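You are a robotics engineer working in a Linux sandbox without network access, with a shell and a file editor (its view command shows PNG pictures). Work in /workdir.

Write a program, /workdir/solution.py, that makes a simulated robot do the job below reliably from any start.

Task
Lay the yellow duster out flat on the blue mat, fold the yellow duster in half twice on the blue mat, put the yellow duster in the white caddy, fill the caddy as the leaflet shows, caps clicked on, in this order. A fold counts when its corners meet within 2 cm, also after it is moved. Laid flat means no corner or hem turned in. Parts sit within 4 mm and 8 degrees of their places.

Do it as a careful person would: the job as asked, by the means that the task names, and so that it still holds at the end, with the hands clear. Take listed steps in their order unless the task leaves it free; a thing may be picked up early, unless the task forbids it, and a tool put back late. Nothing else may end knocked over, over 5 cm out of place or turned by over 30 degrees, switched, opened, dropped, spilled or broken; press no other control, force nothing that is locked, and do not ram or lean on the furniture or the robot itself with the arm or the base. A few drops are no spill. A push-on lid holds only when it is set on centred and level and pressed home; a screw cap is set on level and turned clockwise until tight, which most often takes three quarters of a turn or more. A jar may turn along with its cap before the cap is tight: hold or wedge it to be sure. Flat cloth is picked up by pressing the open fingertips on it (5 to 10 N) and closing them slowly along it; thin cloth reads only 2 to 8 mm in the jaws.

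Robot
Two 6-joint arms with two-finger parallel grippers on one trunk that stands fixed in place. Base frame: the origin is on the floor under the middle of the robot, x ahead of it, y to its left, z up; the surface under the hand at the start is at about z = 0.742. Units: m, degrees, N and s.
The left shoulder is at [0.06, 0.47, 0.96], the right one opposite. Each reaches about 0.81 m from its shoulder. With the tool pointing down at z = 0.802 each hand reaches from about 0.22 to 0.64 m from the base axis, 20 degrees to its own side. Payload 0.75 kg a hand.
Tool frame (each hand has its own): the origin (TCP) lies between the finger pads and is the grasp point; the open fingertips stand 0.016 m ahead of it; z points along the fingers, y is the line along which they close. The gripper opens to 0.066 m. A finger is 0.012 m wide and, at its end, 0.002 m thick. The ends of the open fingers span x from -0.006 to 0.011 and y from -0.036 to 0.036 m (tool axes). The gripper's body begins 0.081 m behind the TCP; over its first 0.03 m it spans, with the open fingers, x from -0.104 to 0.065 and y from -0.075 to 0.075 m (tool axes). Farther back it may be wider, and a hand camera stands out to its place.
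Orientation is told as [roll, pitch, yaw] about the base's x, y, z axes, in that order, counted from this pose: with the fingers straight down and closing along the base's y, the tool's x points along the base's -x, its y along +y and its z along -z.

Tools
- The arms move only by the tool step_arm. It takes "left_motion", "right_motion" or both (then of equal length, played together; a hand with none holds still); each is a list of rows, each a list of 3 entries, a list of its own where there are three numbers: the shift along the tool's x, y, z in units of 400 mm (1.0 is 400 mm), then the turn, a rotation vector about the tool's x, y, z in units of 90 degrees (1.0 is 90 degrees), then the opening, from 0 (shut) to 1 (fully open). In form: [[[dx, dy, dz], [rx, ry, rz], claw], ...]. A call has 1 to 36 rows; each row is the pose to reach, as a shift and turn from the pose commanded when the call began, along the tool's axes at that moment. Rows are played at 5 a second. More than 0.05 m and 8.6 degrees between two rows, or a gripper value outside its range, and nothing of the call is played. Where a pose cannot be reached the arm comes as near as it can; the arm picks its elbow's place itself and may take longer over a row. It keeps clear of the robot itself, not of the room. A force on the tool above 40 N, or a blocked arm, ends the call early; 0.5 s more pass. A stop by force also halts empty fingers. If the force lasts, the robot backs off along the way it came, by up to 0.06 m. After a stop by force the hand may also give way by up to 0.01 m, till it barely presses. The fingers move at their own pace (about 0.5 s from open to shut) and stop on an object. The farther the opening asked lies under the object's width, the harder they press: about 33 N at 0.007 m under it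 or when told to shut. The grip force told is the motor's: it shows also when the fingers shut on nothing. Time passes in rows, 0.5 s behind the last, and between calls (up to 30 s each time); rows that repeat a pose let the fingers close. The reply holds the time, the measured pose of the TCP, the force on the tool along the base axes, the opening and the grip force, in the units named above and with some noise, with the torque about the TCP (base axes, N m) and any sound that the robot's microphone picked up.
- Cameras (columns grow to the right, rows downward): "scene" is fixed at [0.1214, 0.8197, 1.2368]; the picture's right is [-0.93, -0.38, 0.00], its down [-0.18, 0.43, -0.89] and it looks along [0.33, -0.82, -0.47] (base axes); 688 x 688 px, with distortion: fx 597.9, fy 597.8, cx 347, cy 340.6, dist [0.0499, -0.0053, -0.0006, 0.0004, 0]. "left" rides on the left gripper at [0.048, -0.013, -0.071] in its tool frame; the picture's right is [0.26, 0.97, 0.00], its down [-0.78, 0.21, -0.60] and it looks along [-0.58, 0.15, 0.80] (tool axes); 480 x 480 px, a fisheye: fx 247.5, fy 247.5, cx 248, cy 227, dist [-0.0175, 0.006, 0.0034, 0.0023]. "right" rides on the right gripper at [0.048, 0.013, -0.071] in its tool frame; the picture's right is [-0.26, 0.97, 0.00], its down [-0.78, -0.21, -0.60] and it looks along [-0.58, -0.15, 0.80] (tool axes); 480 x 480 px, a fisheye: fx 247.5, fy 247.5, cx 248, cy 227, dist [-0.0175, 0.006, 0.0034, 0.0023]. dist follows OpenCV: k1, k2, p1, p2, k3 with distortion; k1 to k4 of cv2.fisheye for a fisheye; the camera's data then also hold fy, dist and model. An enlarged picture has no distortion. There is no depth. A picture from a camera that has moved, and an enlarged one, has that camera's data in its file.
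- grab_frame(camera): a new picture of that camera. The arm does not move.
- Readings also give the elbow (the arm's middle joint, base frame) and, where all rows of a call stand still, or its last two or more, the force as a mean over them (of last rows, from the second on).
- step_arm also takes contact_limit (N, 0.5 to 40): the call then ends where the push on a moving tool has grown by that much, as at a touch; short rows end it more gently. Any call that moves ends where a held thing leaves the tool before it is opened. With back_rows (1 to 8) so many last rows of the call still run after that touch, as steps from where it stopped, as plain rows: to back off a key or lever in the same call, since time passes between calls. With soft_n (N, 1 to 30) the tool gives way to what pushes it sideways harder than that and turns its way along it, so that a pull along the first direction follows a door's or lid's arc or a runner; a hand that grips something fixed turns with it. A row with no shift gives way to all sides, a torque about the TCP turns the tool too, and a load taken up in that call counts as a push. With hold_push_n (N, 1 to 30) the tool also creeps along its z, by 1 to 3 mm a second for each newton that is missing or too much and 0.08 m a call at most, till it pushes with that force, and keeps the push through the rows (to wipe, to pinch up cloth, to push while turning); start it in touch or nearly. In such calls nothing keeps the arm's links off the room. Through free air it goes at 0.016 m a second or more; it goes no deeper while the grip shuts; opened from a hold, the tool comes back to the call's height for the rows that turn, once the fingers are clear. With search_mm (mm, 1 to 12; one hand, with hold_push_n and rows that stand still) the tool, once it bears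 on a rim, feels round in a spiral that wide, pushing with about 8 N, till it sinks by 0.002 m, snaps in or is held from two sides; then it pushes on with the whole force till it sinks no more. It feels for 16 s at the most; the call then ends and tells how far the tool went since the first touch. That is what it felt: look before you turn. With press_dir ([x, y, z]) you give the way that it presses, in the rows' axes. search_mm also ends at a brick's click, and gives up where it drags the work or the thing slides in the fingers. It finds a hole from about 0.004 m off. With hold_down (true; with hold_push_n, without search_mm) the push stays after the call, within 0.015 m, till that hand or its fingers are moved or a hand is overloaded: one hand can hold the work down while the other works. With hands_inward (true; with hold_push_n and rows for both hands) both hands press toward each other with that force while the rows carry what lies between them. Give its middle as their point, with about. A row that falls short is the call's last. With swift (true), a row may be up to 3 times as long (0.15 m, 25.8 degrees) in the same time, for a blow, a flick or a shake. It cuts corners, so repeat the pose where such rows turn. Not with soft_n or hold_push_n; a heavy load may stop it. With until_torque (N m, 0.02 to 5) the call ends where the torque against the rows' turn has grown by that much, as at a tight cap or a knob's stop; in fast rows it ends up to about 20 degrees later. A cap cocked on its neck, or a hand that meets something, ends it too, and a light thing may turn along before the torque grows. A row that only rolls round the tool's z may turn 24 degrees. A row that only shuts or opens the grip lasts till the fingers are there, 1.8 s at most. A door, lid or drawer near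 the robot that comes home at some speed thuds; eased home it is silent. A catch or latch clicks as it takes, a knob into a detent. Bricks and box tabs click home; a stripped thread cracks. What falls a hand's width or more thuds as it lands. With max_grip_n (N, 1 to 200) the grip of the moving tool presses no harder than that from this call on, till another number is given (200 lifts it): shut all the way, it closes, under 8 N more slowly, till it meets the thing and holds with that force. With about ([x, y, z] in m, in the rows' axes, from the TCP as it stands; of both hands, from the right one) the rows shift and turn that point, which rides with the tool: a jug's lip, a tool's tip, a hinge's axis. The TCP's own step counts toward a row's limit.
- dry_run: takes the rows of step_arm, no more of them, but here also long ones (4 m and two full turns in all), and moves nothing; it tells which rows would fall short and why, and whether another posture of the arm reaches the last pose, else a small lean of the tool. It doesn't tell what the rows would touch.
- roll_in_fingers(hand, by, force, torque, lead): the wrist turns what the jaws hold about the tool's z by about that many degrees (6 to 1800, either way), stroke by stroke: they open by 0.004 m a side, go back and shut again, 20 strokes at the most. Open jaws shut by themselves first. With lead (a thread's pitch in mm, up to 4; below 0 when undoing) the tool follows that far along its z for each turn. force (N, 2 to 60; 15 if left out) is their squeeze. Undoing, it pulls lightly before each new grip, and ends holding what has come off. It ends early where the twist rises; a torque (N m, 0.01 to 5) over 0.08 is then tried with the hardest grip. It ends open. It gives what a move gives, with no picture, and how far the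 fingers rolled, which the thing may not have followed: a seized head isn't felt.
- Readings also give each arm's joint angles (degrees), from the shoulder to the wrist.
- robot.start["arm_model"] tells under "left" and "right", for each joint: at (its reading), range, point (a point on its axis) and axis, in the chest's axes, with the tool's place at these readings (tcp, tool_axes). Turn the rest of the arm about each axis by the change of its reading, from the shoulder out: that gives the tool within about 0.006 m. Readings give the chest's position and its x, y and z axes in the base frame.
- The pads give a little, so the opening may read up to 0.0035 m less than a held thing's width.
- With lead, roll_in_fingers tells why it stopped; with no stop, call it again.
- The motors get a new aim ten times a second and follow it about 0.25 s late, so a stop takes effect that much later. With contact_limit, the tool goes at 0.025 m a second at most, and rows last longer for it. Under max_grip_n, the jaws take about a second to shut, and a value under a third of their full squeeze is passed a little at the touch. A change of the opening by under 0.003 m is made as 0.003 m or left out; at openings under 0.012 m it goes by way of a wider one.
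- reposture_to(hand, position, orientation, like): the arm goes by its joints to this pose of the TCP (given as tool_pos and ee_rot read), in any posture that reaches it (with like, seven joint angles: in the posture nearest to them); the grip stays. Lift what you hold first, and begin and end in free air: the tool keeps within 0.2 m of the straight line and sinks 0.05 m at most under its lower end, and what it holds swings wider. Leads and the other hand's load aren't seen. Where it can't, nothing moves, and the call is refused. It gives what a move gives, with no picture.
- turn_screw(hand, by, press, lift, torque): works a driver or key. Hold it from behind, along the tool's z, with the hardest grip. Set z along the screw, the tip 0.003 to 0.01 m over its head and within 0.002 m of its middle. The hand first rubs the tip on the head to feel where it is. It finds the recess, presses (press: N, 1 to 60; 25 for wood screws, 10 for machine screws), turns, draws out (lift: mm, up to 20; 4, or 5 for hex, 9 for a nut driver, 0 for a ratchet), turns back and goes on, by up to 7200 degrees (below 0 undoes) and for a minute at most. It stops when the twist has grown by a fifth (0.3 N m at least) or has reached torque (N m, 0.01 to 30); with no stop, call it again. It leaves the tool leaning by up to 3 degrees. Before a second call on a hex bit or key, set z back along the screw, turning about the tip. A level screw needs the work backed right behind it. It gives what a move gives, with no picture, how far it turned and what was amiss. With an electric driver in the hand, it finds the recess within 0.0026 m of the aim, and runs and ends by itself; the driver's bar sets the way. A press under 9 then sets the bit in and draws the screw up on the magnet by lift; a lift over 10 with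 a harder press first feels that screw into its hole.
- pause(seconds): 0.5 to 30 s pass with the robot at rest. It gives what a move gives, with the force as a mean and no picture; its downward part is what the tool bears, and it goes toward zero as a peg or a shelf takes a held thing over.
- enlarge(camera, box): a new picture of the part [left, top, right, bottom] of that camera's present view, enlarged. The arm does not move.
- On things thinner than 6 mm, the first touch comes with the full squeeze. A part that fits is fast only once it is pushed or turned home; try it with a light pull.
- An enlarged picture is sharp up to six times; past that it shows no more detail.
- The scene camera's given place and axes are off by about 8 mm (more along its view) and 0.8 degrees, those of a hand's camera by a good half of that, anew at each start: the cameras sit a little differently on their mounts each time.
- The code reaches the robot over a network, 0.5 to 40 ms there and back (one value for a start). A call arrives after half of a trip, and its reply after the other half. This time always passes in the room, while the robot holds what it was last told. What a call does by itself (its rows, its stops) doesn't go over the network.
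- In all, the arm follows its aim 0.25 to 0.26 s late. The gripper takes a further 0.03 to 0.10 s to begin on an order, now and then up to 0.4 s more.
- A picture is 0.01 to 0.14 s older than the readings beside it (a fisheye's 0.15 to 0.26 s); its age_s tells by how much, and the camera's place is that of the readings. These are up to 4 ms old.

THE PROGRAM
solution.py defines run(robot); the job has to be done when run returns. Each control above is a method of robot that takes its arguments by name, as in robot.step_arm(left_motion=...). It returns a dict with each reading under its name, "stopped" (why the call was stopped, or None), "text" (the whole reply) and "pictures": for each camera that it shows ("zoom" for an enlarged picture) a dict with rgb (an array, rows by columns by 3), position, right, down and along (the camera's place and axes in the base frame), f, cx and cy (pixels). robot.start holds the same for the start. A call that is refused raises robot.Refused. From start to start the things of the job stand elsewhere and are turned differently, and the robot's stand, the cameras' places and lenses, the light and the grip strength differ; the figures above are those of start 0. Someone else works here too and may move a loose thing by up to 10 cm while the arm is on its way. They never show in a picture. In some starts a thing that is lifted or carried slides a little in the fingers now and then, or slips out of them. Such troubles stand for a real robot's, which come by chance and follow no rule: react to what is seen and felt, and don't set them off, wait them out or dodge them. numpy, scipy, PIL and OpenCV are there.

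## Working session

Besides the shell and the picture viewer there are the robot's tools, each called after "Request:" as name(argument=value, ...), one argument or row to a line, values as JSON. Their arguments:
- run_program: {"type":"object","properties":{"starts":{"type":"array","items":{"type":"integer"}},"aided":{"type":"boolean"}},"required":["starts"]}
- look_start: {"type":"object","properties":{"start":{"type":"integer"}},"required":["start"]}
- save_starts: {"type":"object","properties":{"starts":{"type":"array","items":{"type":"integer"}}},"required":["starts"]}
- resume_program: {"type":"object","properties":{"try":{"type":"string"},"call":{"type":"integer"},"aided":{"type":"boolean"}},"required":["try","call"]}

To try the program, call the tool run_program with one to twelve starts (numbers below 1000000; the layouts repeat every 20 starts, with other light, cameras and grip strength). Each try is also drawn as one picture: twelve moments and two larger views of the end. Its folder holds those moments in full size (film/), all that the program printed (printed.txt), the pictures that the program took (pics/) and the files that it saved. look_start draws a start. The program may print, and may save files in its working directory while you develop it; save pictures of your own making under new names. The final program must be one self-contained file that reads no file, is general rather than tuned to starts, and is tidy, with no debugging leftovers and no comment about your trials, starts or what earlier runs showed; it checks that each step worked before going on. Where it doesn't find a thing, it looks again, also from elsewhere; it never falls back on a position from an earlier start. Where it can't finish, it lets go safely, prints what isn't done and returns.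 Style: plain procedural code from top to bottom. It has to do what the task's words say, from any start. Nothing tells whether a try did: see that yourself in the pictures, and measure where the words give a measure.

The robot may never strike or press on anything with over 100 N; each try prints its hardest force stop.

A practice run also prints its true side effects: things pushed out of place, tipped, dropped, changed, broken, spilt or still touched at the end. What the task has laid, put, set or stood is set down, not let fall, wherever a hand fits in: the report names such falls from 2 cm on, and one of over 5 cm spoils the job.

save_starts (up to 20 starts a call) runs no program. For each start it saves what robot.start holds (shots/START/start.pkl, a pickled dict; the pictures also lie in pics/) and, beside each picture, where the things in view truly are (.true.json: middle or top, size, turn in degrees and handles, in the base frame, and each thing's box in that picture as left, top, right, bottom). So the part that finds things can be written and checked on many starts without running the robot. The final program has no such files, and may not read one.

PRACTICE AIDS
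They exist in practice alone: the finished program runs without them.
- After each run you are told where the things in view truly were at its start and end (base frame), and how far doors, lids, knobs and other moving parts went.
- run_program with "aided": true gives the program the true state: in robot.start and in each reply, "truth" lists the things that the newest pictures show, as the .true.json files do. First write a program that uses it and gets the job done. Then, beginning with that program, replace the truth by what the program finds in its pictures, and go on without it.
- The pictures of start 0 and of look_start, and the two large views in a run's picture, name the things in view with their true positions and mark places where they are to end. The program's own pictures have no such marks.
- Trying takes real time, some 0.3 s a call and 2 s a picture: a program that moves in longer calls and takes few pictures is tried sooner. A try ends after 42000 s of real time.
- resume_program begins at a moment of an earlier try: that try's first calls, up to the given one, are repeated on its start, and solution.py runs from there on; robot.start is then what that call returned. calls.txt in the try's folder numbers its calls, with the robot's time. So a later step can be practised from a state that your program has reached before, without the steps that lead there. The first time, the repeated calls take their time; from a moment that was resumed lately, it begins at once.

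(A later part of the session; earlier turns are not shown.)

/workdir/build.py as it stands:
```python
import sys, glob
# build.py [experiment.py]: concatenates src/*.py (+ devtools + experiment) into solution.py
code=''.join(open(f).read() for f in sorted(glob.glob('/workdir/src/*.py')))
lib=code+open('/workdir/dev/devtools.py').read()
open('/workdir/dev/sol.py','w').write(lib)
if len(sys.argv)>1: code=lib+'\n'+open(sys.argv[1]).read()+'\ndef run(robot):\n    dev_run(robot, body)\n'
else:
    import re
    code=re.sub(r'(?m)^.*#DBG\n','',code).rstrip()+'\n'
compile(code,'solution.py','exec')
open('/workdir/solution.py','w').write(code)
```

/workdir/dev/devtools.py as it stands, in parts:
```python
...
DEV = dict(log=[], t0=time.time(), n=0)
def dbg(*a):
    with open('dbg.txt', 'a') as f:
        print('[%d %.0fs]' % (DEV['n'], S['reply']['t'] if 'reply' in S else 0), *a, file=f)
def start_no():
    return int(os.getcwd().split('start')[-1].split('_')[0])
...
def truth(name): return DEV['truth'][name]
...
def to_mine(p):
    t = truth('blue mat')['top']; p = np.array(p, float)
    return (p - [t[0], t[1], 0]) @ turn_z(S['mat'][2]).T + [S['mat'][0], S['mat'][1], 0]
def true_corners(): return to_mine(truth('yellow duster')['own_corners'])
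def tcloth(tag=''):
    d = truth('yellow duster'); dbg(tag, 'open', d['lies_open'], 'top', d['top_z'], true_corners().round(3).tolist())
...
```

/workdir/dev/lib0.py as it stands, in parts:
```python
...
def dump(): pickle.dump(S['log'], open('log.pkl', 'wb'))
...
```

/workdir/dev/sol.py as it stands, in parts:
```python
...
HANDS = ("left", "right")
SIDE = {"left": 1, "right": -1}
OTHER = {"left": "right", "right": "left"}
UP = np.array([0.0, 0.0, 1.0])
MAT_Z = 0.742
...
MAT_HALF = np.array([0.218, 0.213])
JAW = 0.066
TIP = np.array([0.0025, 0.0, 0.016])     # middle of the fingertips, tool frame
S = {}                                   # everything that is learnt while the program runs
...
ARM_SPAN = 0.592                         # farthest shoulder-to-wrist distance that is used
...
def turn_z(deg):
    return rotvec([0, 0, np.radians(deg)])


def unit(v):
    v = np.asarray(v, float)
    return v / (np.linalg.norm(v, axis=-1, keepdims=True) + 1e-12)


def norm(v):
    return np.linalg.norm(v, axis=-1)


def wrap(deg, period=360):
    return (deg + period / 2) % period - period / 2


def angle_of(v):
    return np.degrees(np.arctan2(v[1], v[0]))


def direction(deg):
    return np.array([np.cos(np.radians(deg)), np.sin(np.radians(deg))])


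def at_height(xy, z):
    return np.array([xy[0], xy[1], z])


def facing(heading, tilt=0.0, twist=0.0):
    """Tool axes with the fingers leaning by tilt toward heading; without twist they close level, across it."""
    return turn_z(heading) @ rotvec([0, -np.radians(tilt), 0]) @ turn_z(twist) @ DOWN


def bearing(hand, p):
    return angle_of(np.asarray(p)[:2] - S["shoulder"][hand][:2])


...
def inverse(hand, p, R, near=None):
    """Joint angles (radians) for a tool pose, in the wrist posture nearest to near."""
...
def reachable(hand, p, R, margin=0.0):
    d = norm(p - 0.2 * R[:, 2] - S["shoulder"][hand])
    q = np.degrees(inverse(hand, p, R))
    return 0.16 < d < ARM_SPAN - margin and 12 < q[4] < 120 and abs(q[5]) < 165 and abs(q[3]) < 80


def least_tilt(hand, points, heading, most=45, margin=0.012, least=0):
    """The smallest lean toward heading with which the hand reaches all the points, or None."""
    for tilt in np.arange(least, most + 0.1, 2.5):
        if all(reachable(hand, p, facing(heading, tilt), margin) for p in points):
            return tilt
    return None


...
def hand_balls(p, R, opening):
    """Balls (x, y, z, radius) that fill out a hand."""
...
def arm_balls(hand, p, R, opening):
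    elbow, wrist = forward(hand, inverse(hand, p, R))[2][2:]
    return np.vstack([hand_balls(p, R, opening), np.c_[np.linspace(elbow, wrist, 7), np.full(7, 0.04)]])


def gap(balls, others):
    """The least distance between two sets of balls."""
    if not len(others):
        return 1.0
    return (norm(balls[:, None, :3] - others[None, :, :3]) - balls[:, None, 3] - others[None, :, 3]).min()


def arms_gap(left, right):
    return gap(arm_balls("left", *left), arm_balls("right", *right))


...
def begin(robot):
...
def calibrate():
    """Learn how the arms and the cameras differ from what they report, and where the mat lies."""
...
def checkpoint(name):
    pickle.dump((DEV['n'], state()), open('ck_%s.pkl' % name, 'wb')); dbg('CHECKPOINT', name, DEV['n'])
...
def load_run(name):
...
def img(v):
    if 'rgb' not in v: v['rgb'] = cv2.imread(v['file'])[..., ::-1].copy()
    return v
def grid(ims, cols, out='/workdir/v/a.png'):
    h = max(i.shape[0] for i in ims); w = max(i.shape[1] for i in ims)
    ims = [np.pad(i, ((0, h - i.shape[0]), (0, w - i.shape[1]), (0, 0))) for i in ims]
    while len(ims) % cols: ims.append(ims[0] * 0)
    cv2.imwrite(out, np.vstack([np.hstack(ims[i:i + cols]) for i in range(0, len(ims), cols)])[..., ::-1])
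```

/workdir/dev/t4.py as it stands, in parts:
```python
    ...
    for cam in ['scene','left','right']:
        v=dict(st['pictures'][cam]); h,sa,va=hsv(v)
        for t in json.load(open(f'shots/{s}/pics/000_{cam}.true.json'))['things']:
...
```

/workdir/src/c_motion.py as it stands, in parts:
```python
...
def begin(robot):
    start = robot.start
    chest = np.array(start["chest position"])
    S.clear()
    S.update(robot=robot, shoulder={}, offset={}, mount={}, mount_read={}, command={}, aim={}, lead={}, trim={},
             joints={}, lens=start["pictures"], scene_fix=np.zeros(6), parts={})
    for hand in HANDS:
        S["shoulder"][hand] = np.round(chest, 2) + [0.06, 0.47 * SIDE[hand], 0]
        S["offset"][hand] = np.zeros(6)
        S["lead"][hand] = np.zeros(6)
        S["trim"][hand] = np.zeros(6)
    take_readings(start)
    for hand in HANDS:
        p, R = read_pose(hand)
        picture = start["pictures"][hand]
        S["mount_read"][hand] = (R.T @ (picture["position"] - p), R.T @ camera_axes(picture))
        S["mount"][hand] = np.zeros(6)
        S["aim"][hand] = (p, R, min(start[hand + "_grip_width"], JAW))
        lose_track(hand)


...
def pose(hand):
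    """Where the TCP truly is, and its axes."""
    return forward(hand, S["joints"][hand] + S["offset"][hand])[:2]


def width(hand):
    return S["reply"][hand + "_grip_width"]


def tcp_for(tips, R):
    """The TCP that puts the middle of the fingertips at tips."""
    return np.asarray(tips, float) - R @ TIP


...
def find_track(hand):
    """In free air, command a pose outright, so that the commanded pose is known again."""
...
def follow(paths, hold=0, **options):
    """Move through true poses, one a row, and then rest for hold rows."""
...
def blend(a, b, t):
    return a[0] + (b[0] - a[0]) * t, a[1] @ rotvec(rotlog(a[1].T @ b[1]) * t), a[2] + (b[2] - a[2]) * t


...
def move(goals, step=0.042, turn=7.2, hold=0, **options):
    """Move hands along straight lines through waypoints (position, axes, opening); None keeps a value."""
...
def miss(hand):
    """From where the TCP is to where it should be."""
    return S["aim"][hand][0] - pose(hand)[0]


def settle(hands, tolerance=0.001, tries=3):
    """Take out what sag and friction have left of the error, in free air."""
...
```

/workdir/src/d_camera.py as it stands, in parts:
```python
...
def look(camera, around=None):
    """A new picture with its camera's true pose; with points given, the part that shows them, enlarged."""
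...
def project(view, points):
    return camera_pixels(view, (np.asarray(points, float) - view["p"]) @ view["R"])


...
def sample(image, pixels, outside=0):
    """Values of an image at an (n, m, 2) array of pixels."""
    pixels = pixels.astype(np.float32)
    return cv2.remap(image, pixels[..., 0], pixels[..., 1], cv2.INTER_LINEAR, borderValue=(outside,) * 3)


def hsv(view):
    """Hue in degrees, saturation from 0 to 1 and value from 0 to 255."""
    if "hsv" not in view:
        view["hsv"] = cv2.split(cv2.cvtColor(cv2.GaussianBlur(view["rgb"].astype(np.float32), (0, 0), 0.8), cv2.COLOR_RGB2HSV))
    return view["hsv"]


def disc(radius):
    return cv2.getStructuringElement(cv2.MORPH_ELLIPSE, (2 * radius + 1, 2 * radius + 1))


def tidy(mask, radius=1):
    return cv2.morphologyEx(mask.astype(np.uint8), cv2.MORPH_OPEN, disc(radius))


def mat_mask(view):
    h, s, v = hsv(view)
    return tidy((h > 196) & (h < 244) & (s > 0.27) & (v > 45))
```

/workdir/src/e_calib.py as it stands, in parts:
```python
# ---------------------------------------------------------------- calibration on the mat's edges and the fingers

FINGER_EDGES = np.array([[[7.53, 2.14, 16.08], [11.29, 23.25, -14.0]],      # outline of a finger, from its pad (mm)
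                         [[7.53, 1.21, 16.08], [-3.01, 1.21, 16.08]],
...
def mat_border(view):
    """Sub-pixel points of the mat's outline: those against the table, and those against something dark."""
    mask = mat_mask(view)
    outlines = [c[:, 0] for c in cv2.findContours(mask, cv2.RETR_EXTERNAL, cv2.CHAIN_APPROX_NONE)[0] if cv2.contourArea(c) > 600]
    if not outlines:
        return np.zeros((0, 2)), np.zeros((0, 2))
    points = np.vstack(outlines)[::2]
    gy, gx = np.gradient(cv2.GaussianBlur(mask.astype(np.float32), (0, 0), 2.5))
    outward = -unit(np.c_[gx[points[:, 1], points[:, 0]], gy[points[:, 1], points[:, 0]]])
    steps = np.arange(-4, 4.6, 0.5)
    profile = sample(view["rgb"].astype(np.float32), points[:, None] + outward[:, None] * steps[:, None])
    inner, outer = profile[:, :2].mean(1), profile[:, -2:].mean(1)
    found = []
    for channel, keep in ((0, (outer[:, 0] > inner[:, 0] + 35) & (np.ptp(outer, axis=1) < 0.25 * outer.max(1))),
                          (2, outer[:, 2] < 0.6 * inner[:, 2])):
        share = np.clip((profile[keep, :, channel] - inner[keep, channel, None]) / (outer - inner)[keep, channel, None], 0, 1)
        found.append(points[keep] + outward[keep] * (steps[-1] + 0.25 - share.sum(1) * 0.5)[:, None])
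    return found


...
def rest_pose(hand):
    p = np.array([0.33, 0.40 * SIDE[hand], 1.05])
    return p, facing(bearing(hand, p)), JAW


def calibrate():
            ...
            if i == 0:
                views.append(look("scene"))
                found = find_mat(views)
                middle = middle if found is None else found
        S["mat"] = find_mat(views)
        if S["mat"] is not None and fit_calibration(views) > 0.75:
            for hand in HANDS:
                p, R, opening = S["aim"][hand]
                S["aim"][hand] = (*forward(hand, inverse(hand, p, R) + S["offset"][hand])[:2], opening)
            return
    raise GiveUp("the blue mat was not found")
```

```bash
cd /workdir && python3 - <<'E'
s=open('dev/t4.py').read()
s=s.replace("v=dict(st['pictures'][cam]); h,sa,va=hsv(v)","""v=dict(st['pictures'][cam]); h,sa,va=hsv(v); m=mat_mask(v)
        if m.sum()<3000: continue
        if sys.argv[1]=='mat': c=np.median(v['rgb'][m>0],0); refs.append(c); g=np.array([72,95,121])/c
        else:
            ring=(cv2.dilate(m,disc(8))>0)&(cv2.dilate(m,disc(3))==0)&(sa<0.25)&(va>np.median(va[m>0]))
            c=np.median(v['rgb'][ring],0); refs.append(c); g=160/c
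        v['rgb']=v['rgb']*g; del v['hsv']; h,sa,va=hsv(v)""").replace("rows={}","rows={}; refs=[]")
s+="\nprint(np.median(refs,0))"
open('dev/t5.py','w').write(s)
E
python3 dev/t5.py mat | grep -A3 -E "duster|swab|wood|^\["; python3 dev/t5.py table
```

```text
yellow duster 51
  min [ 40.56  44.9   46.71   0.56   0.64  14.81 124.9 ]
  med [ 43.9   46.95  48.28   0.57   0.68  80.48 165.06]
  max [ 46.08  48.8   53.2    0.61   0.73 142.74 200.83]
--
swab tube 36
  min [ 23.49  31.7   32.61   0.56   0.66  58.35 120.1 ]
  med [ 30.88  32.8   34.27   0.59   0.77 103.25 148.42]
  max [ 32.71  34.45  40.5    0.63   0.82 143.47 179.58]
--
wood 34
  min [ 35.69  36.66  37.51   0.35   0.4  132.96 182.58]
  med [ 38.03  39.35  40.43   0.37   0.42 156.17 201.99]
  max [ 40.9   41.75  42.99   0.39   0.55 184.89 218.65]
[ 73.5  95.  121.5]
yellow duster 51
  min [ 39.69  44.02  46.57   0.56   0.63  13.65 132.49]
  med [ 43.09  46.3   47.6    0.57   0.67  83.91 166.49]
  max [ 46.07  47.71  51.65   0.6    0.72 152.71 216.79]
screen mist bottle 36
  min [175.53 177.76 180.83   0.55   0.58  62.15  89.53]
  med [178.57 180.99 184.26   0.57   0.64  86.95 111.4 ]
  max [182.38 183.73 197.21   0.61   0.68 140.93 150.4 ]
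swab tube 35
  min [ 22.72  30.73  32.41   0.57   0.71  58.   116.05]
  med [ 30.02  32.33  33.66   0.59   0.76 108.7  155.68]
  max [ 31.7   33.59  40.82   0.62   0.82 162.71 206.67]
lens brush 30
  min [-0.88  2.26  9.4   0.41  0.42 39.18 50.74]
  med [ 7.49  9.55 13.21  0.44  0.55 52.09 70.85]
  max [ 11.42  12.72  16.22   0.5    0.67  94.41 151.25]
air blower 42
  min [-12.97   1.11   2.86   0.43   0.58  40.45 107.35]
  med [  1.35   3.14   5.26   0.48   0.71  67.21 145.23]
  max [  3.53   5.4   13.94   0.56   0.74  91.51 188.05]
bottle cap 35
  min [175.33 178.65 180.59   0.56   0.6   58.16  83.82]
  med [179.12 181.52 182.44   0.57   0.63  80.95 116.21]
  max [182.25 183.17 187.01   0.59   0.66 150.63 174.85]
tube cap 35
  min [ 18.45  31.42  32.08   0.57   0.61  58.86 113.35]
  med [ 30.48  32.74  33.81   0.59   0.72 103.09 179.39]
  max [ 31.63  34.17  36.1    0.63   0.76 141.44 247.73]
mat 54
  min [212.6  213.88 215.14   0.36   0.41  96.05 118.02]
  med [214.23 215.49 216.68   0.39   0.43 114.13 134.5 ]
  max [215.78 216.67 218.18   0.41   0.45 131.21 152.28]
wood 34
  min [ 34.02  35.04  36.46   0.32   0.37 137.45 185.7 ]
  med [ 35.26  36.56  37.93   0.34   0.42 165.54 211.11]
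  max [ 37.2   38.44  44.42   0.36   0.55 190.47 232.66]
[156.  154.5 145.5]
```

```bash
cd /workdir && python3 - <<'E'
p='/workdir/src/d_camera.py'; s=open(p).read()
s=s[:s.index('def hsv(view)')]+'''def hsv(view):
    """Hue in degrees, saturation from 0 to 1 and value, with the table white-balanced to grey 160."""
    if "hsv" not in view:
        rgb = cv2.GaussianBlur(view["rgb"].astype(np.float32), (0, 0), 0.8) * np.float32(S["gain"].get(view["camera"], 1))
        view["hsv"] = cv2.split(cv2.cvtColor(rgb, cv2.COLOR_RGB2HSV))
    return view["hsv"]


def disc(radius):
    return cv2.getStructuringElement(cv2.MORPH_ELLIPSE, (2 * radius + 1, 2 * radius + 1))


def tidy(mask, radius=1):
    return cv2.morphologyEx(mask.astype(np.uint8), cv2.MORPH_OPEN, disc(radius)) > 0


def grow(mask, radius):
    return cv2.dilate(mask.astype(np.uint8), disc(radius)) > 0


def mat_mask(view):
    h, s, v = hsv(view)
    return tidy((h > 196) & (h < 244) & (s > 0.27) & (v > 45))


def balance_white(views):
    """Take each camera's colour cast from the grey table round the mat."""
    greys = {}
    for view in views:
        mat, (h, s, v) = mat_mask(view), hsv(view)
        if mat.sum() > 1000:
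            ring = grow(mat, 8) & ~grow(mat, 3) & (s < 0.25) & (v > np.median(v[mat]))
            greys.setdefault(view["camera"], []).append(view["rgb"][ring])
    for camera, pixels in greys.items():
        if len(np.vstack(pixels)) > 200:
            S["gain"][camera] = 160 / np.median(np.vstack(pixels), axis=0)
'''
open(p,'w').write(s)
p='/workdir/src/c_motion.py'; s=open(p).read()
s=s.replace('scene_fix=np.zeros(6), parts={})','gain={}, scene_fix=np.zeros(6), parts={})')
open(p,'w').write(s)
p='/workdir/src/e_calib.py'; s=open(p).read()
s=s.replace("cv2.findContours(mask, cv2","cv2.findContours(mask.astype(np.uint8), cv2")
s=s.replace('''[:2], opening)
            return
''','''[:2], opening)
            balance_white(views)
            return
''')
s=s.replace("# ---------------------------------------------------------------- calibration","\n\n# ---------------------------------------------------------------- calibration",1) if not s.startswith('\n') else s
open(p,'w').write(s)
E
rm src/f_cloth.py
cat > src/f_clear.py <<'E'


# ---------------------------------------------------------------- keeping clear

PARTS = {"bottle": (0.016, 0.101), "tube": (0.013, 0.082), "brush": (0.011, 0.086), "blower": (0.022, 0.115),
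         "bottle cap": (0.0135, 0.030), "tube cap": (0.0135, 0.015)}      # radius and height


def obstacles(without=()):
    """Balls that fill out the standing parts, the caddy's walls and the edge of the robot's own platform."""
    balls = [[0.13, y, 0.80, 0.045] for y in np.arange(-0.6, 0.61, 0.04)]
    for name, foot in S["parts"].items():
        if name not in without:
            radius, height = PARTS[name]
            balls += [[foot[0], foot[1], foot[2] + z, radius + 0.002] for z in np.arange(height - 0.6 * radius, 0, -radius)]
    if "caddy" in S and "caddy" not in without:
        rim = caddy_point([[-0.102, 0.102], [0.165, 0.102], [0.165, -0.102], [-0.102, -0.102], [-0.102, 0.102]])
        balls += [[p[0], p[1], 0.759, 0.012] for a, b in zip(rim, rim[1:]) for p in np.linspace(a, b, 16)]
    return np.array(balls)


def caddy_point(local):
    """From the caddy's own plan, whose origin is the middle of the tray, to the base frame."""
    return S["caddy"][:2] + np.asarray(local, float) @ turn_z(S["caddy"][2])[:2, :2].T


def room_gap(goal, without=()):
    return gap(hand_balls(*goal), obstacles(without))


def way_gap(ways):
    """The least gap between the two arms as they follow equally long lists of waypoints from where they are."""
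    ways = {hand: [S["aim"][hand]] + ways.get(hand, []) for hand in HANDS}
    legs = max(len(way) for way in ways.values()) - 1
    ways = {hand: way + [way[-1]] * (legs + 1 - len(way)) for hand, way in ways.items()}
    return min(arms_gap(*[blend(ways[hand][i], ways[hand][i + 1], t) for hand in HANDS])
               for i in range(legs) for t in (0.2, 0.4, 0.6, 0.8, 1.0))


def raised(goal, by):
    return goal[0] + by * UP, goal[1], goal[2]


def pulled_in(hand, p, R, margin=0.01):
    """The nearest point to p, toward the shoulder, that the hand reaches with these axes."""
    for _ in range(60):
        if norm(p - 0.2 * R[:, 2] - S["shoulder"][hand]) < ARM_SPAN - margin:
            break
        p = p - 0.005 * at_height(direction(bearing(hand, p)), 0)
    return p


def travel(goals, hold=0):
    """Take hands to poses by way of a height that clears everything on the table, and clear of each other."""
    def way(hand, back):
        start, goal = S["aim"][hand], goals.get(hand, S["aim"][hand])
        points = []
        for p, R, opening in (start, goal):
            p = at_height(p, max(p[2], 0.90)) - back * at_height(direction(bearing(hand, p)), 0)
            points.append((pulled_in(hand, p, R, 0), R, opening))
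        return points + [goal]

    for back in (0.0, 0.06, 0.12, 0.18):
        ways = {hand: way(hand, back) for hand in goals}
        if way_gap(ways) > 0.012:
            break
    return move(ways, hold=hold)
E
cat > src/g_clothsee.py <<'E'


# ---------------------------------------------------------------- seeing the duster

SIDE_LENGTH = 0.31
CELL = 0.0015
PLAN = np.stack([*np.meshgrid(np.arange(0.15, 0.87, CELL), np.arange(-0.6, 0.68, CELL), indexing="ij")], -1)


def cloth_mask(view):
    h, s, v = hsv(view)
    sure = tidy((h > 40) & (h < 62) & (s > 0.5) & (v > 25), 2)
    return tidy((h > 38) & (h < 90) & (s > 0.25) & grow(sure, 8))


def bare_mask(view):
    """Where the mat, the table or the caddy is seen."""
    h, s, v = hsv(view)
    return ((h > 150) & (h < 250) & (s > 0.15) & (v > 50) & ((h > 196) | (s < 0.4))) | ((s < 0.3) & (v > 100))


def footprint(views, z=MAT_Z):
    """The cells of the plan where some camera sees the duster and none sees past it."""
    points = np.dstack([PLAN, np.full(PLAN.shape[:2], z)])
    seen, bare = np.zeros(PLAN.shape[:2], bool), np.zeros(PLAN.shape[:2], bool)
    for view in views:
        pixels, cloth = project(view, points), cloth_mask(view)
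        seen |= sample(cloth.astype(np.float32), pixels) > 0.5
        bare |= sample((bare_mask(view) & ~cloth).astype(np.float32), pixels) > 0.5
    labels, count = ndimage.label(tidy(seen & ~bare, 2))
    sizes = np.bincount(labels.ravel())[1:]
    return ndimage.binary_fill_holes(labels == 1 + sizes.argmax()) if count and sizes.max() * CELL ** 2 > 0.004 else None


def outline_of(cells, spacing=0.002):
    """Evenly spaced points round a footprint, anticlockwise."""
    contour = max(cv2.findContours(cells.astype(np.uint8), cv2.RETR_EXTERNAL, cv2.CHAIN_APPROX_NONE)[0], key=len)[:, 0]
    points = ndimage.gaussian_filter1d(PLAN[contour[:, 1], contour[:, 0]], 1.0, axis=0, mode="wrap")
    if cv2.contourArea(points.astype(np.float32), True) < 0:
        points = points[::-1]
    points = np.vstack([points, points[:1]])
    along = np.r_[0, np.cumsum(norm(np.diff(points, axis=0)))]
    marks = np.arange(0, along[-1], spacing)
    return np.c_[np.interp(marks, along, points[:, 0]), np.interp(marks, along, points[:, 1])]


def cross(a, b):
    return a[..., 0] * b[..., 1] - a[..., 1] * b[..., 0]


def inner_angles(outline, span):
    ahead, behind = np.roll(outline, -span, 0) - outline, np.roll(outline, span, 0) - outline
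    return np.degrees(np.arctan2(cross(ahead, behind), (ahead * behind).sum(1))) % 360


def straight_run(points):
    """How far a string of points goes on straight from its first."""
    for count in range(8, len(points), 2):
        if np.abs(cross(points[:count] - points[0], unit(points[count] - points[0]))).max() > 0.003 + 0.00004 * count:
            break
    return norm(points[count] - points[0])


def outline_tips(outline):
    """The outline's convex vertices: place, inward direction, angle, bluntness and the lengths of their sides."""
    angles = inner_angles(outline, 10)
    found = []
    for i in np.flatnonzero((angles < 140) & (angles == ndimage.minimum_filter1d(angles, 21, mode="wrap"))):
        ahead = np.roll(outline, -i, 0)
        behind = np.roll(ahead[::-1], 1, 0)
        a, b = unit(ahead[13] - ahead[3]), unit(behind[13] - behind[3])
        angle = np.degrees(np.arctan2(cross(a, b), a @ b))
        meeting = ahead[3] + a * cross(behind[3] - ahead[3], b) / (cross(a, b) + 1e-9)
        found.append(dict(at=outline[i], inward=unit(unit(ahead[12] - ahead[0]) + unit(behind[12] - behind[0])), angle=angle,
                          blunt=min(norm(outline - meeting).min(), 0.03), index=i,
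                          sides=(straight_run(ahead[:180]), straight_run(behind[:180]))))
    return found


def survey_pose(hand, centre, height=1.13):
    heading = bearing(hand, centre)
    out = min(0.46, norm(centre[:2] - S["shoulder"][hand][:2]) - 0.13)
    return at_height(S["shoulder"][hand][:2] + out * direction(heading), height), facing(heading, 8), JAW


def box_round(centre, half, top=MAT_Z):
    return np.array([[centre[0] + a * half, centre[1] + b * half, z] for a in (-1, 0, 1) for b in (-1, 0, 1) for z in (MAT_Z, top)])


def describe_cloth(views):
    cells = footprint(views)
    if cells is None:
        return None
    outline = outline_of(cells)
    return dict(views=views, cells=cells, outline=outline, tips=outline_tips(outline), centre=PLAN[cells].mean(0),
                area=cells.sum() * CELL ** 2)


def survey(centre, half=0.25):
    """Look down on the duster with all three cameras."""
    travel({hand: survey_pose(hand, centre) for hand in HANDS}, hold=1)
    return describe_cloth([look(camera, box_round(centre, half)) for camera in HANDS + ("scene",)])
E
cat > src/h_clothdo.py <<'E'


# ---------------------------------------------------------------- handling the duster

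PINCH = 0.032                            # how far the fingers are open for a pinch


def tips_at(xy, z, R, opening):
    return tcp_for(at_height(xy, z), R), R, opening


def pinch_options(hand, xy, heading, opening=PINCH):
    """Poses in which a hand can pinch at xy, as (cost, pose), the cheapest first; heading is the one wished for."""
    options, room = [], obstacles()
    toward = bearing(hand, xy)
    for swing in np.arange(-135, 136, 15):
        least = least_tilt(hand, [at_height(xy, MAT_Z + 0.01), at_height(xy, MAT_Z + 0.07)], toward + swing)
        for tilt in [] if least is None else sorted({least, max(least, 20), max(least, 35)}):
            goal = tips_at(xy, MAT_Z, facing(toward + swing, tilt), opening)
            clear = min(gap(hand_balls(*raised(goal, z)), room) for z in (0, 0.04))
            if clear > 0.004:
                cost = (wrap(toward + swing - heading) / 60) ** 2 + (swing / 120) ** 2 + (tilt / 45) ** 2 + max(0, 1 - clear / 0.02)
                options.append((cost, goal))
    return sorted(options, key=lambda option: option[0])


def pair_poses(options):
    """The cheapest pair of a left and a right option that keeps the arms apart, as (cost, poses), or None."""
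    balls = {hand: [arm_balls(hand, *goal) for _, goal in options[hand][:25]] for hand in HANDS}
    pairs = sorted((options["left"][i][0] + options["right"][j][0], i, j)
                   for i in range(len(balls["left"])) for j in range(len(balls["right"])))
    for cost, i, j in pairs:
        if gap(balls["left"][i], balls["right"][j]) > 0.02:
            return cost, {"left": options["left"][i][1], "right": options["right"][j][1]}
    return None


def pinch(goals, press=0.0055):
    """Press the fingertips down and draw them together. Tells whether every hand has cloth."""
    hands = list(goals)
    travel({h: raised(goal, 0.06) for h, goal in goals.items()})
    move({h: raised(goal, 0.012) for h, goal in goals.items()}, step=0.025)
    settle(hands, 0.0025, 1)
    if move({h: raised(goal, -press) for h, goal in goals.items()}, step=0.008):
        return False
    dbg('pressed', *[(h, (miss(h) * 1000).round(1), S['reply'][h + '_force']) for h in hands])  #DBG
    follow({h: [(goal[0] - (press + 0.0001 * i) * UP, goal[1], o) for i, o in enumerate(np.linspace(goal[2], 0, 6)[1:])]
            for h, goal in goals.items()}, hold=1)
    dbg('pinched', *[(h, width(h), S['reply'][h + '_grip_force']) for h in hands])  #DBG
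    move({h: (goal[0] + 0.03 * UP, None, 0.0) for h, goal in goals.items()}, step=0.02)
    dbg('lifted', *[(h, width(h), S['reply'][h + '_grip_force']) for h in hands])  #DBG
    return all(has_cloth(h) for h in hands)


def has_cloth(hand):
    return width(hand) > 0.0006


def let_go(hands, opening=0.035):
    """Open the fingers and draw them back along themselves."""
    move({h: (S["aim"][h][0] + 0.001 * UP, None, opening) for h in hands}, hold=2)
    move({h: (S["aim"][h][0] - 0.05 * S["aim"][h][1][:, 2] + 0.01 * UP,) for h in hands}, step=0.025)


def carrying(hand, xy, z, heading, least=15):
    """A pose with shut fingers at xy and z, leaning toward heading as far as the reach asks."""
    tilt = least_tilt(hand, [at_height(xy, z + 0.012)], heading, 45 if z < 0.82 else 80, least=least)
    R = facing(heading, (45 if z < 0.82 else 70) if tilt is None else tilt)
    return pulled_in(hand, tcp_for(at_height(xy, z), R), R, 0), R, 0.0


def work_centre():
    """Where the middle of the flat duster is to lie: on the mat, and in reach of both hands."""
    slack = MAT_HALF - SIDE_LENGTH / 2 - 0.012
    return S["mat"][:2] + np.clip([0.48, 0.0] - S["mat"][:2], -slack, slack)


def drag_out(hand):
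    """Let the duster hang from one hand, then draw it down along the mat's diagonal."""
    side, centre = SIDE[hand], work_centre()
    start = np.array([max(centre[0] - 0.19, S["mat"][0] - 0.2), centre[1] - side * 0.15])
    for reach in np.arange(0.16, 0.0, -0.02):
        end = centre + [0.17, side * reach]
        low = carrying(hand, end, MAT_Z + 0.012, bearing(hand, end))
        if room_gap(low) > 0.03:
            break
    here = pose(hand)[0]
    high = carrying(hand, here, 1.25, bearing(hand, here), 35)
    travel({OTHER[hand]: rest_pose(OTHER[hand])})
    move({hand: [high, carrying(hand, start, MAT_Z + 0.44, bearing(hand, start), 35)]}, hold=3)
    dbg('hang', width(hand)); tcloth('hang')  #DBG
    middle = start + 0.85 * (end - start)
    move({hand: [carrying(hand, middle, MAT_Z + 0.04, bearing(hand, middle)), low]}, step=0.035)
    let_go([hand])


def spread_out(most):
    """Lift the duster by two points, stretch it between them, no farther than most, and draw it down away from the robot."""
    centre = work_centre()
    grips = {h: pose(h)[0][:2] for h in HANDS}
    span, middle = norm(grips["left"] - grips["right"]), (grips["left"] + grips["right"]) / 2
    skew = wrap(angle_of(grips["left"] - grips["right"]) - 90)
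    near, far = max(0.27, centre[0] - 0.23), centre[0] + SIDE_LENGTH / 2 - 0.012

    def held(x, z, apart):
        lean = 15 + max(0, 0.24 - apart) * 200
        return {h: carrying(h, [x, centre[1] + SIDE[h] * apart / 2], z, -SIDE[h] * (10 + lean), lean) for h in HANDS}

    hang = held(near, MAT_Z + 0.35, span)
    ways = {h: [] for h in HANDS}
    for t in (0.0, 0.25, 0.5, 0.75, 1.0):
        for h in HANDS:
            R = blend(S["aim"][h], hang[h], t)[1]
            xy = middle + t * ([near, centre[1]] - middle) + SIDE[h] * span / 2 * direction(90 + skew * (1 - t))
            ways[h].append((pulled_in(h, tcp_for(at_height(xy, MAT_Z + 0.12 + 0.23 * t), R), R, 0), R, 0.0))
    dbg('span', span, 'skew', skew, 'way gap', way_gap(ways))  #DBG
    move(ways)
    if most > span + 0.004:
        stopped = move({h: (S["aim"][h][0] + [0, SIDE[h] * (most - span) / 2, 0],) for h in HANDS}, step=0.005, contact_limit=6)
        span = pose("left")[0][1] - pose("right")[0][1] - (0.008 if stopped else 0)
        span += (S["aim"]["left"][1] @ TIP - S["aim"]["right"][1] @ TIP)[1]
        dbg('stretched', span, stopped, *[(width(h), S['reply'][h + '_force']) for h in HANDS])  #DBG
        if stopped:
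            for hand in HANDS:
                find_track(hand)
    move(held(near, MAT_Z + 0.35, span), hold=1)
    tcloth('hang')  #DBG
    steps = [held(x, MAT_Z + z, span) for x, z in ((near + 0.02, 0.30), ((near + far) / 2, 0.16), (far - 0.04, 0.03), (far, 0.008))]
    move({h: [step[h] for step in steps] for h in HANDS}, step=0.035)
    dbg('laid', *[(width(h), (miss(h) * 1000).round(1)) for h in HANDS])  #DBG
    let_go(HANDS)
E
cat >> dev/devtools.py <<'E'
def true_parts():
    for n, t in [('bottle', 'screen mist bottle'), ('tube', 'swab tube'), ('brush', 'lens brush'), ('blower', 'air blower'), ('bottle cap', 'bottle cap'), ('tube cap', 'tube cap')]:
        if t in DEV['truth']: S['parts'][n] = at_height(to_mine(truth(t)['centre']), 0.74)
    m = truth('blue mat')['top']; S['caddy'] = np.r_[to_mine([m[0] - .047, m[1] - .335, 0])[:2], S['mat'][2]]
def plan_image(cloth, marks=(), half=0.25, n=330, centre=None):
    c = cloth['centre'] if centre is None else centre
    xs = c[0] + np.linspace(half, -half, n); ys = c[1] + np.linspace(half, -half, n)
    P = np.stack([*np.meshgrid(xs, ys, indexing='ij'), np.full((n, n), MAT_Z)], -1)
    ims = [sample(v['rgb'], project(v, P)) for v in cloth['views'][:2]]
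    im = np.ascontiguousarray(np.where((ims[0].max(2) < 0.6 * ims[-1].max(2))[..., None], ims[-1], ims[0]))
    px = lambda p: (int(round((c[1] + half - p[1]) / (2 * half) * (n - 1))), int(round((c[0] + half - p[0]) / (2 * half) * (n - 1))))
    for p in cloth['outline'][::3]: cv2.circle(im, px(p), 0, (255, 0, 0), -1)
    for i, t in enumerate(cloth['tips']): cv2.putText(im, str(i), px(t['at'] - 0.015 * t['inward'] + [-.005, .005]), 0, 0.4, (255, 255, 255), 1)
    for p in cloth.get('true', []): cv2.circle(im, px(p), 4, (255, 0, 255) if p[2] > 0.752 else (0, 0, 0), 1)
    for p in marks: cv2.drawMarker(im, px(p), (0, 255, 0), cv2.MARKER_CROSS, 9, 2)
    return im
def snap(cloth, marks=(), tag=''):
    if 'yellow duster' in DEV.get('truth', {}) and DEV['log'][-1].get('truth') is not None:
        cloth['true'] = true_corners(); cloth['open'] = truth('yellow duster')['lies_open']
    im = plan_image(cloth, marks)
    cv2.putText(im, '%d n%d %s open %s' % (start_no(), DEV['n'], tag, cloth.get('open')), (3, 12), 0, 0.42, (255, 255, 255), 1)
    cv2.imwrite('snap_%04d.png' % DEV['n'], im[..., ::-1])
    pickle.dump({**{k: x for k, x in cloth.items() if k not in ('views', 'cells')}, 'tag': tag, 'marks': marks,
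                 'views': [v['n'] for v in cloth['views']]}, open('cloth_%04d.pkl' % DEV['n'], 'wb'))
E
cat > snaps.py <<'E'
import sys,glob,cv2,numpy as np
# snaps.py RUNGLOB [size] [first] [last]: one row of plan snapshots for each start
ds=sorted(glob.glob('/workdir/runs/'+sys.argv[1]),key=lambda d:(d.split('/')[-1][:3],int(d.split('start')[-1].split('_')[0])))
n=int(sys.argv[2]) if len(sys.argv)>2 else 260
a=int(sys.argv[3]) if len(sys.argv)>3 else 0; b=int(sys.argv[4]) if len(sys.argv)>4 else 99
rows=[[cv2.resize(cv2.imread(f),(n,n),interpolation=cv2.INTER_AREA) for f in sorted(glob.glob(d+'/snap_*.png'))[a:b]] for d in ds]
rows=[r for r in rows if r]
w=max(len(r) for r in rows); k=max(1,1700//(w*n))
rows=[np.hstack(r+[np.zeros((n,n,3),np.uint8)]*(w-len(r))) for r in rows]
while len(rows)%k: rows.append(rows[0]*0)
cv2.imwrite('/workdir/v/a.png',np.vstack([np.hstack(rows[i:i+k]) for i in range(0,len(rows),k)]))
E
```

```text
(no output)
```

```bash
cd /workdir && cat > src/i_unfold.py <<'E'


# ---------------------------------------------------------------- laying the duster out


def grip_point(tip):
    return tip["at"] + 0.022 * tip["inward"]


def best_single(cloth, hands):
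    """The hand and pose with which to take the duster by its likeliest corner, or None."""
    choices = []
    for tip in cloth["tips"]:
        for hand in hands:
            for cost, goal in pinch_options(hand, grip_point(tip), bearing(hand, tip["at"]))[:1]:
                choices.append((tip["corner"] - 0.05 * cost, hand, goal))
    return max(choices, key=lambda choice: choice[0])[1:] if choices else None


def best_pair(cloth):
    """Poses with which to take the duster by the two points that promise to open it best, or None."""
    pairs = []
    for left in cloth["tips"]:
        for right in cloth["tips"]:
            line = grip_point(left) - grip_point(right)
            skew = wrap(angle_of(line) - 90)
            if norm(line) > 0.12 and abs(skew) < 105:
                across = cross(unit(line), cloth["outline"] - right["at"])
                one_sided = 1 - min(across.max(), -across.min()) / np.ptp(across)
                promise = (left["corner"] + 0.3) * (right["corner"] + 0.3) * min(norm(line) / 0.28, 1) * one_sided ** 2
                pairs.append((promise * (0.3 if norm(line) > 0.33 else 1), skew, left, right))
    best = None
    for promise, skew, left, right in sorted(pairs, key=lambda pair: -pair[0]):
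        if best is not None and promise < best[0]:
            break
        found = pair_poses({h: pinch_options(h, grip_point(tip), skew - SIDE[h] * 25) for h, tip in zip(HANDS, (left, right))})
        if found and (best is None or promise - 0.04 * found[0] > best[0]):
            best = promise - 0.04 * found[0], found[1]
    return best and best[1]


def look_at_heap(centre):
    views = [look("scene", box_round(centre, 0.2, 0.82))]
    for shift in ([0.06, 0.05], [0.0, -0.12]):
        p = at_height(centre + shift, 1.02)
        travel({"left": (p, facing(bearing("left", p)), JAW)}, hold=1)
        views.insert(0, look("left", box_round(centre, 0.16)))
    return describe_cloth(views)
E
cat > dev/e4.py <<'E'
def oracle(cloth):
    C=true_corners()
    for t in cloth['tips']:
        d=norm(C[:,:2]-t['at']); t['corner']=float(d.min()<0.018)+0.2*np.exp(-((t['angle']-80)/40)**2)
def marks(goals): return [g[0]+g[1]@TIP for g in goals.values()]
def body(robot):
    begin(robot); calibrate(); true_parts(); checkpoint('cal'); m=S['mat']
    cloth=look_at_heap(m[:2]+[-0.135,0.34]); oracle(cloth)
    hand,goal=best_single(cloth,['left']); snap(cloth,marks({hand:goal}),'heap')
    pinch({hand:goal}); drag_out(hand)
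    for i in range(3):
        cloth=survey(work_centre()); oracle(cloth); checkpoint('s%d'%i)
        if truth('yellow duster')['lies_open']>0.985: break
        goals=best_pair(cloth); snap(cloth,marks(goals) if goals else (),'pair')
        if goals is None:
            hand,goal=best_single(cloth,HANDS); travel({OTHER[hand]:rest_pose(OTHER[hand])}); pinch({hand:goal}); drag_out(hand); continue
        pinch(goals)
        spread_out(0.42)
    else:
        cloth=survey(work_centre()); checkpoint('s3')
    snap(cloth,(),'end'); tcloth('end')
E
python3 build.py dev/e4.py
cat > dev/t6.py <<'E'
import sys; sys.path.insert(0,'/workdir/dev')
from sol import *
ims=[]
for r in ['005_start0','005_start2','005_start4','005_start9']:
    log,vs=load_run(r); S['gain']={}; S['parts']={}
    V=[img(v) for v in vs[-3:]]; balance_white(V)
    for v in V: del v['hsv']
    t=time.time(); c=describe_cloth(V); 
    for tp in c['tips']: tp['corner']=0.5
    t1=time.time(); g=best_pair(c); print(t1-t,time.time()-t1, g and {h:np.degrees(inverse(h,*x[:2])).round() for h,x in g.items()})
    ims.append(plan_image(c,[x[0]+x[1]@TIP for x in g.values()] if g else ()))
    print([(round(t['angle']),round(t['blunt']*1000,1),np.round(np.array(t['sides'])*100).tolist()) for t in c['tips']])
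    for h in HANDS: print(reachable(h,*survey_pose(h,work_centre())[:2]),end=' ')
    print(arms_gap(*[survey_pose(h,work_centre()) for h in HANDS]))
grid(ims,4)
E
python3 dev/t6.py
```

```text
0.1087791919708252 0.02236032485961914 {'left': array([ 42.,  47.,  77.,   0.,  57., -15.]), 'right': array([ 55.,  32., 106.,   0.,  42.,  45.])}
[(56, np.float64(5.7), [24.0, 25.0]), (101, np.float64(1.4), [7.0, 5.0]), (101, np.float64(1.5), [9.0, 5.0]), (114, np.float64(2.0), [14.0, 10.0])]
True True 0.07735925464490623
0.0864095687866211 0.1078786849975586 {'left': array([ 67.,  60.,  49.,   0.,  71., 105.]), 'right': array([ 44.,  61.,  48.,   7.,  68., -65.])}
[(100, np.float64(2.7), [2.0, 5.0]), (58, np.float64(7.0), [2.0, 3.0]), (111, np.float64(3.8), [1.0, 5.0]), (131, np.float64(0.7), [4.0, 2.0]), (68, np.float64(4.5), [5.0, 7.0])]
True True 0.09004500348747513
0.07030272483825684 0.030812740325927734 {'left': array([51., 62., 46., -3., 68., 32.]), 'right': array([37., 48., 75.,  0., 58.,  0.])}
[(117, np.float64(0.6), [9.0, 6.0]), (94, np.float64(4.2), [2.0, 2.0]), (60, np.float64(7.9), [2.0, 3.0]), (106, np.float64(2.9), [3.0, 3.0]), (154, np.float64(0.3), [6.0, 2.0])]
True True 0.07735925464490623
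0.0653219223022461 0.05572104454040527 {'left': array([49., 59., 52.,  0., 69.,  0.]), 'right': array([ 49.,  34., 102.,   0.,  44.,  45.])}
[(101, np.float64(3.5), [4.0, 3.0]), (100, np.float64(3.3), [3.0, 3.0]), (88, np.float64(4.4), [14.0, 7.0]), (106, np.float64(4.6), [19.0, 3.0])]
True True 0.07735925464490623
```

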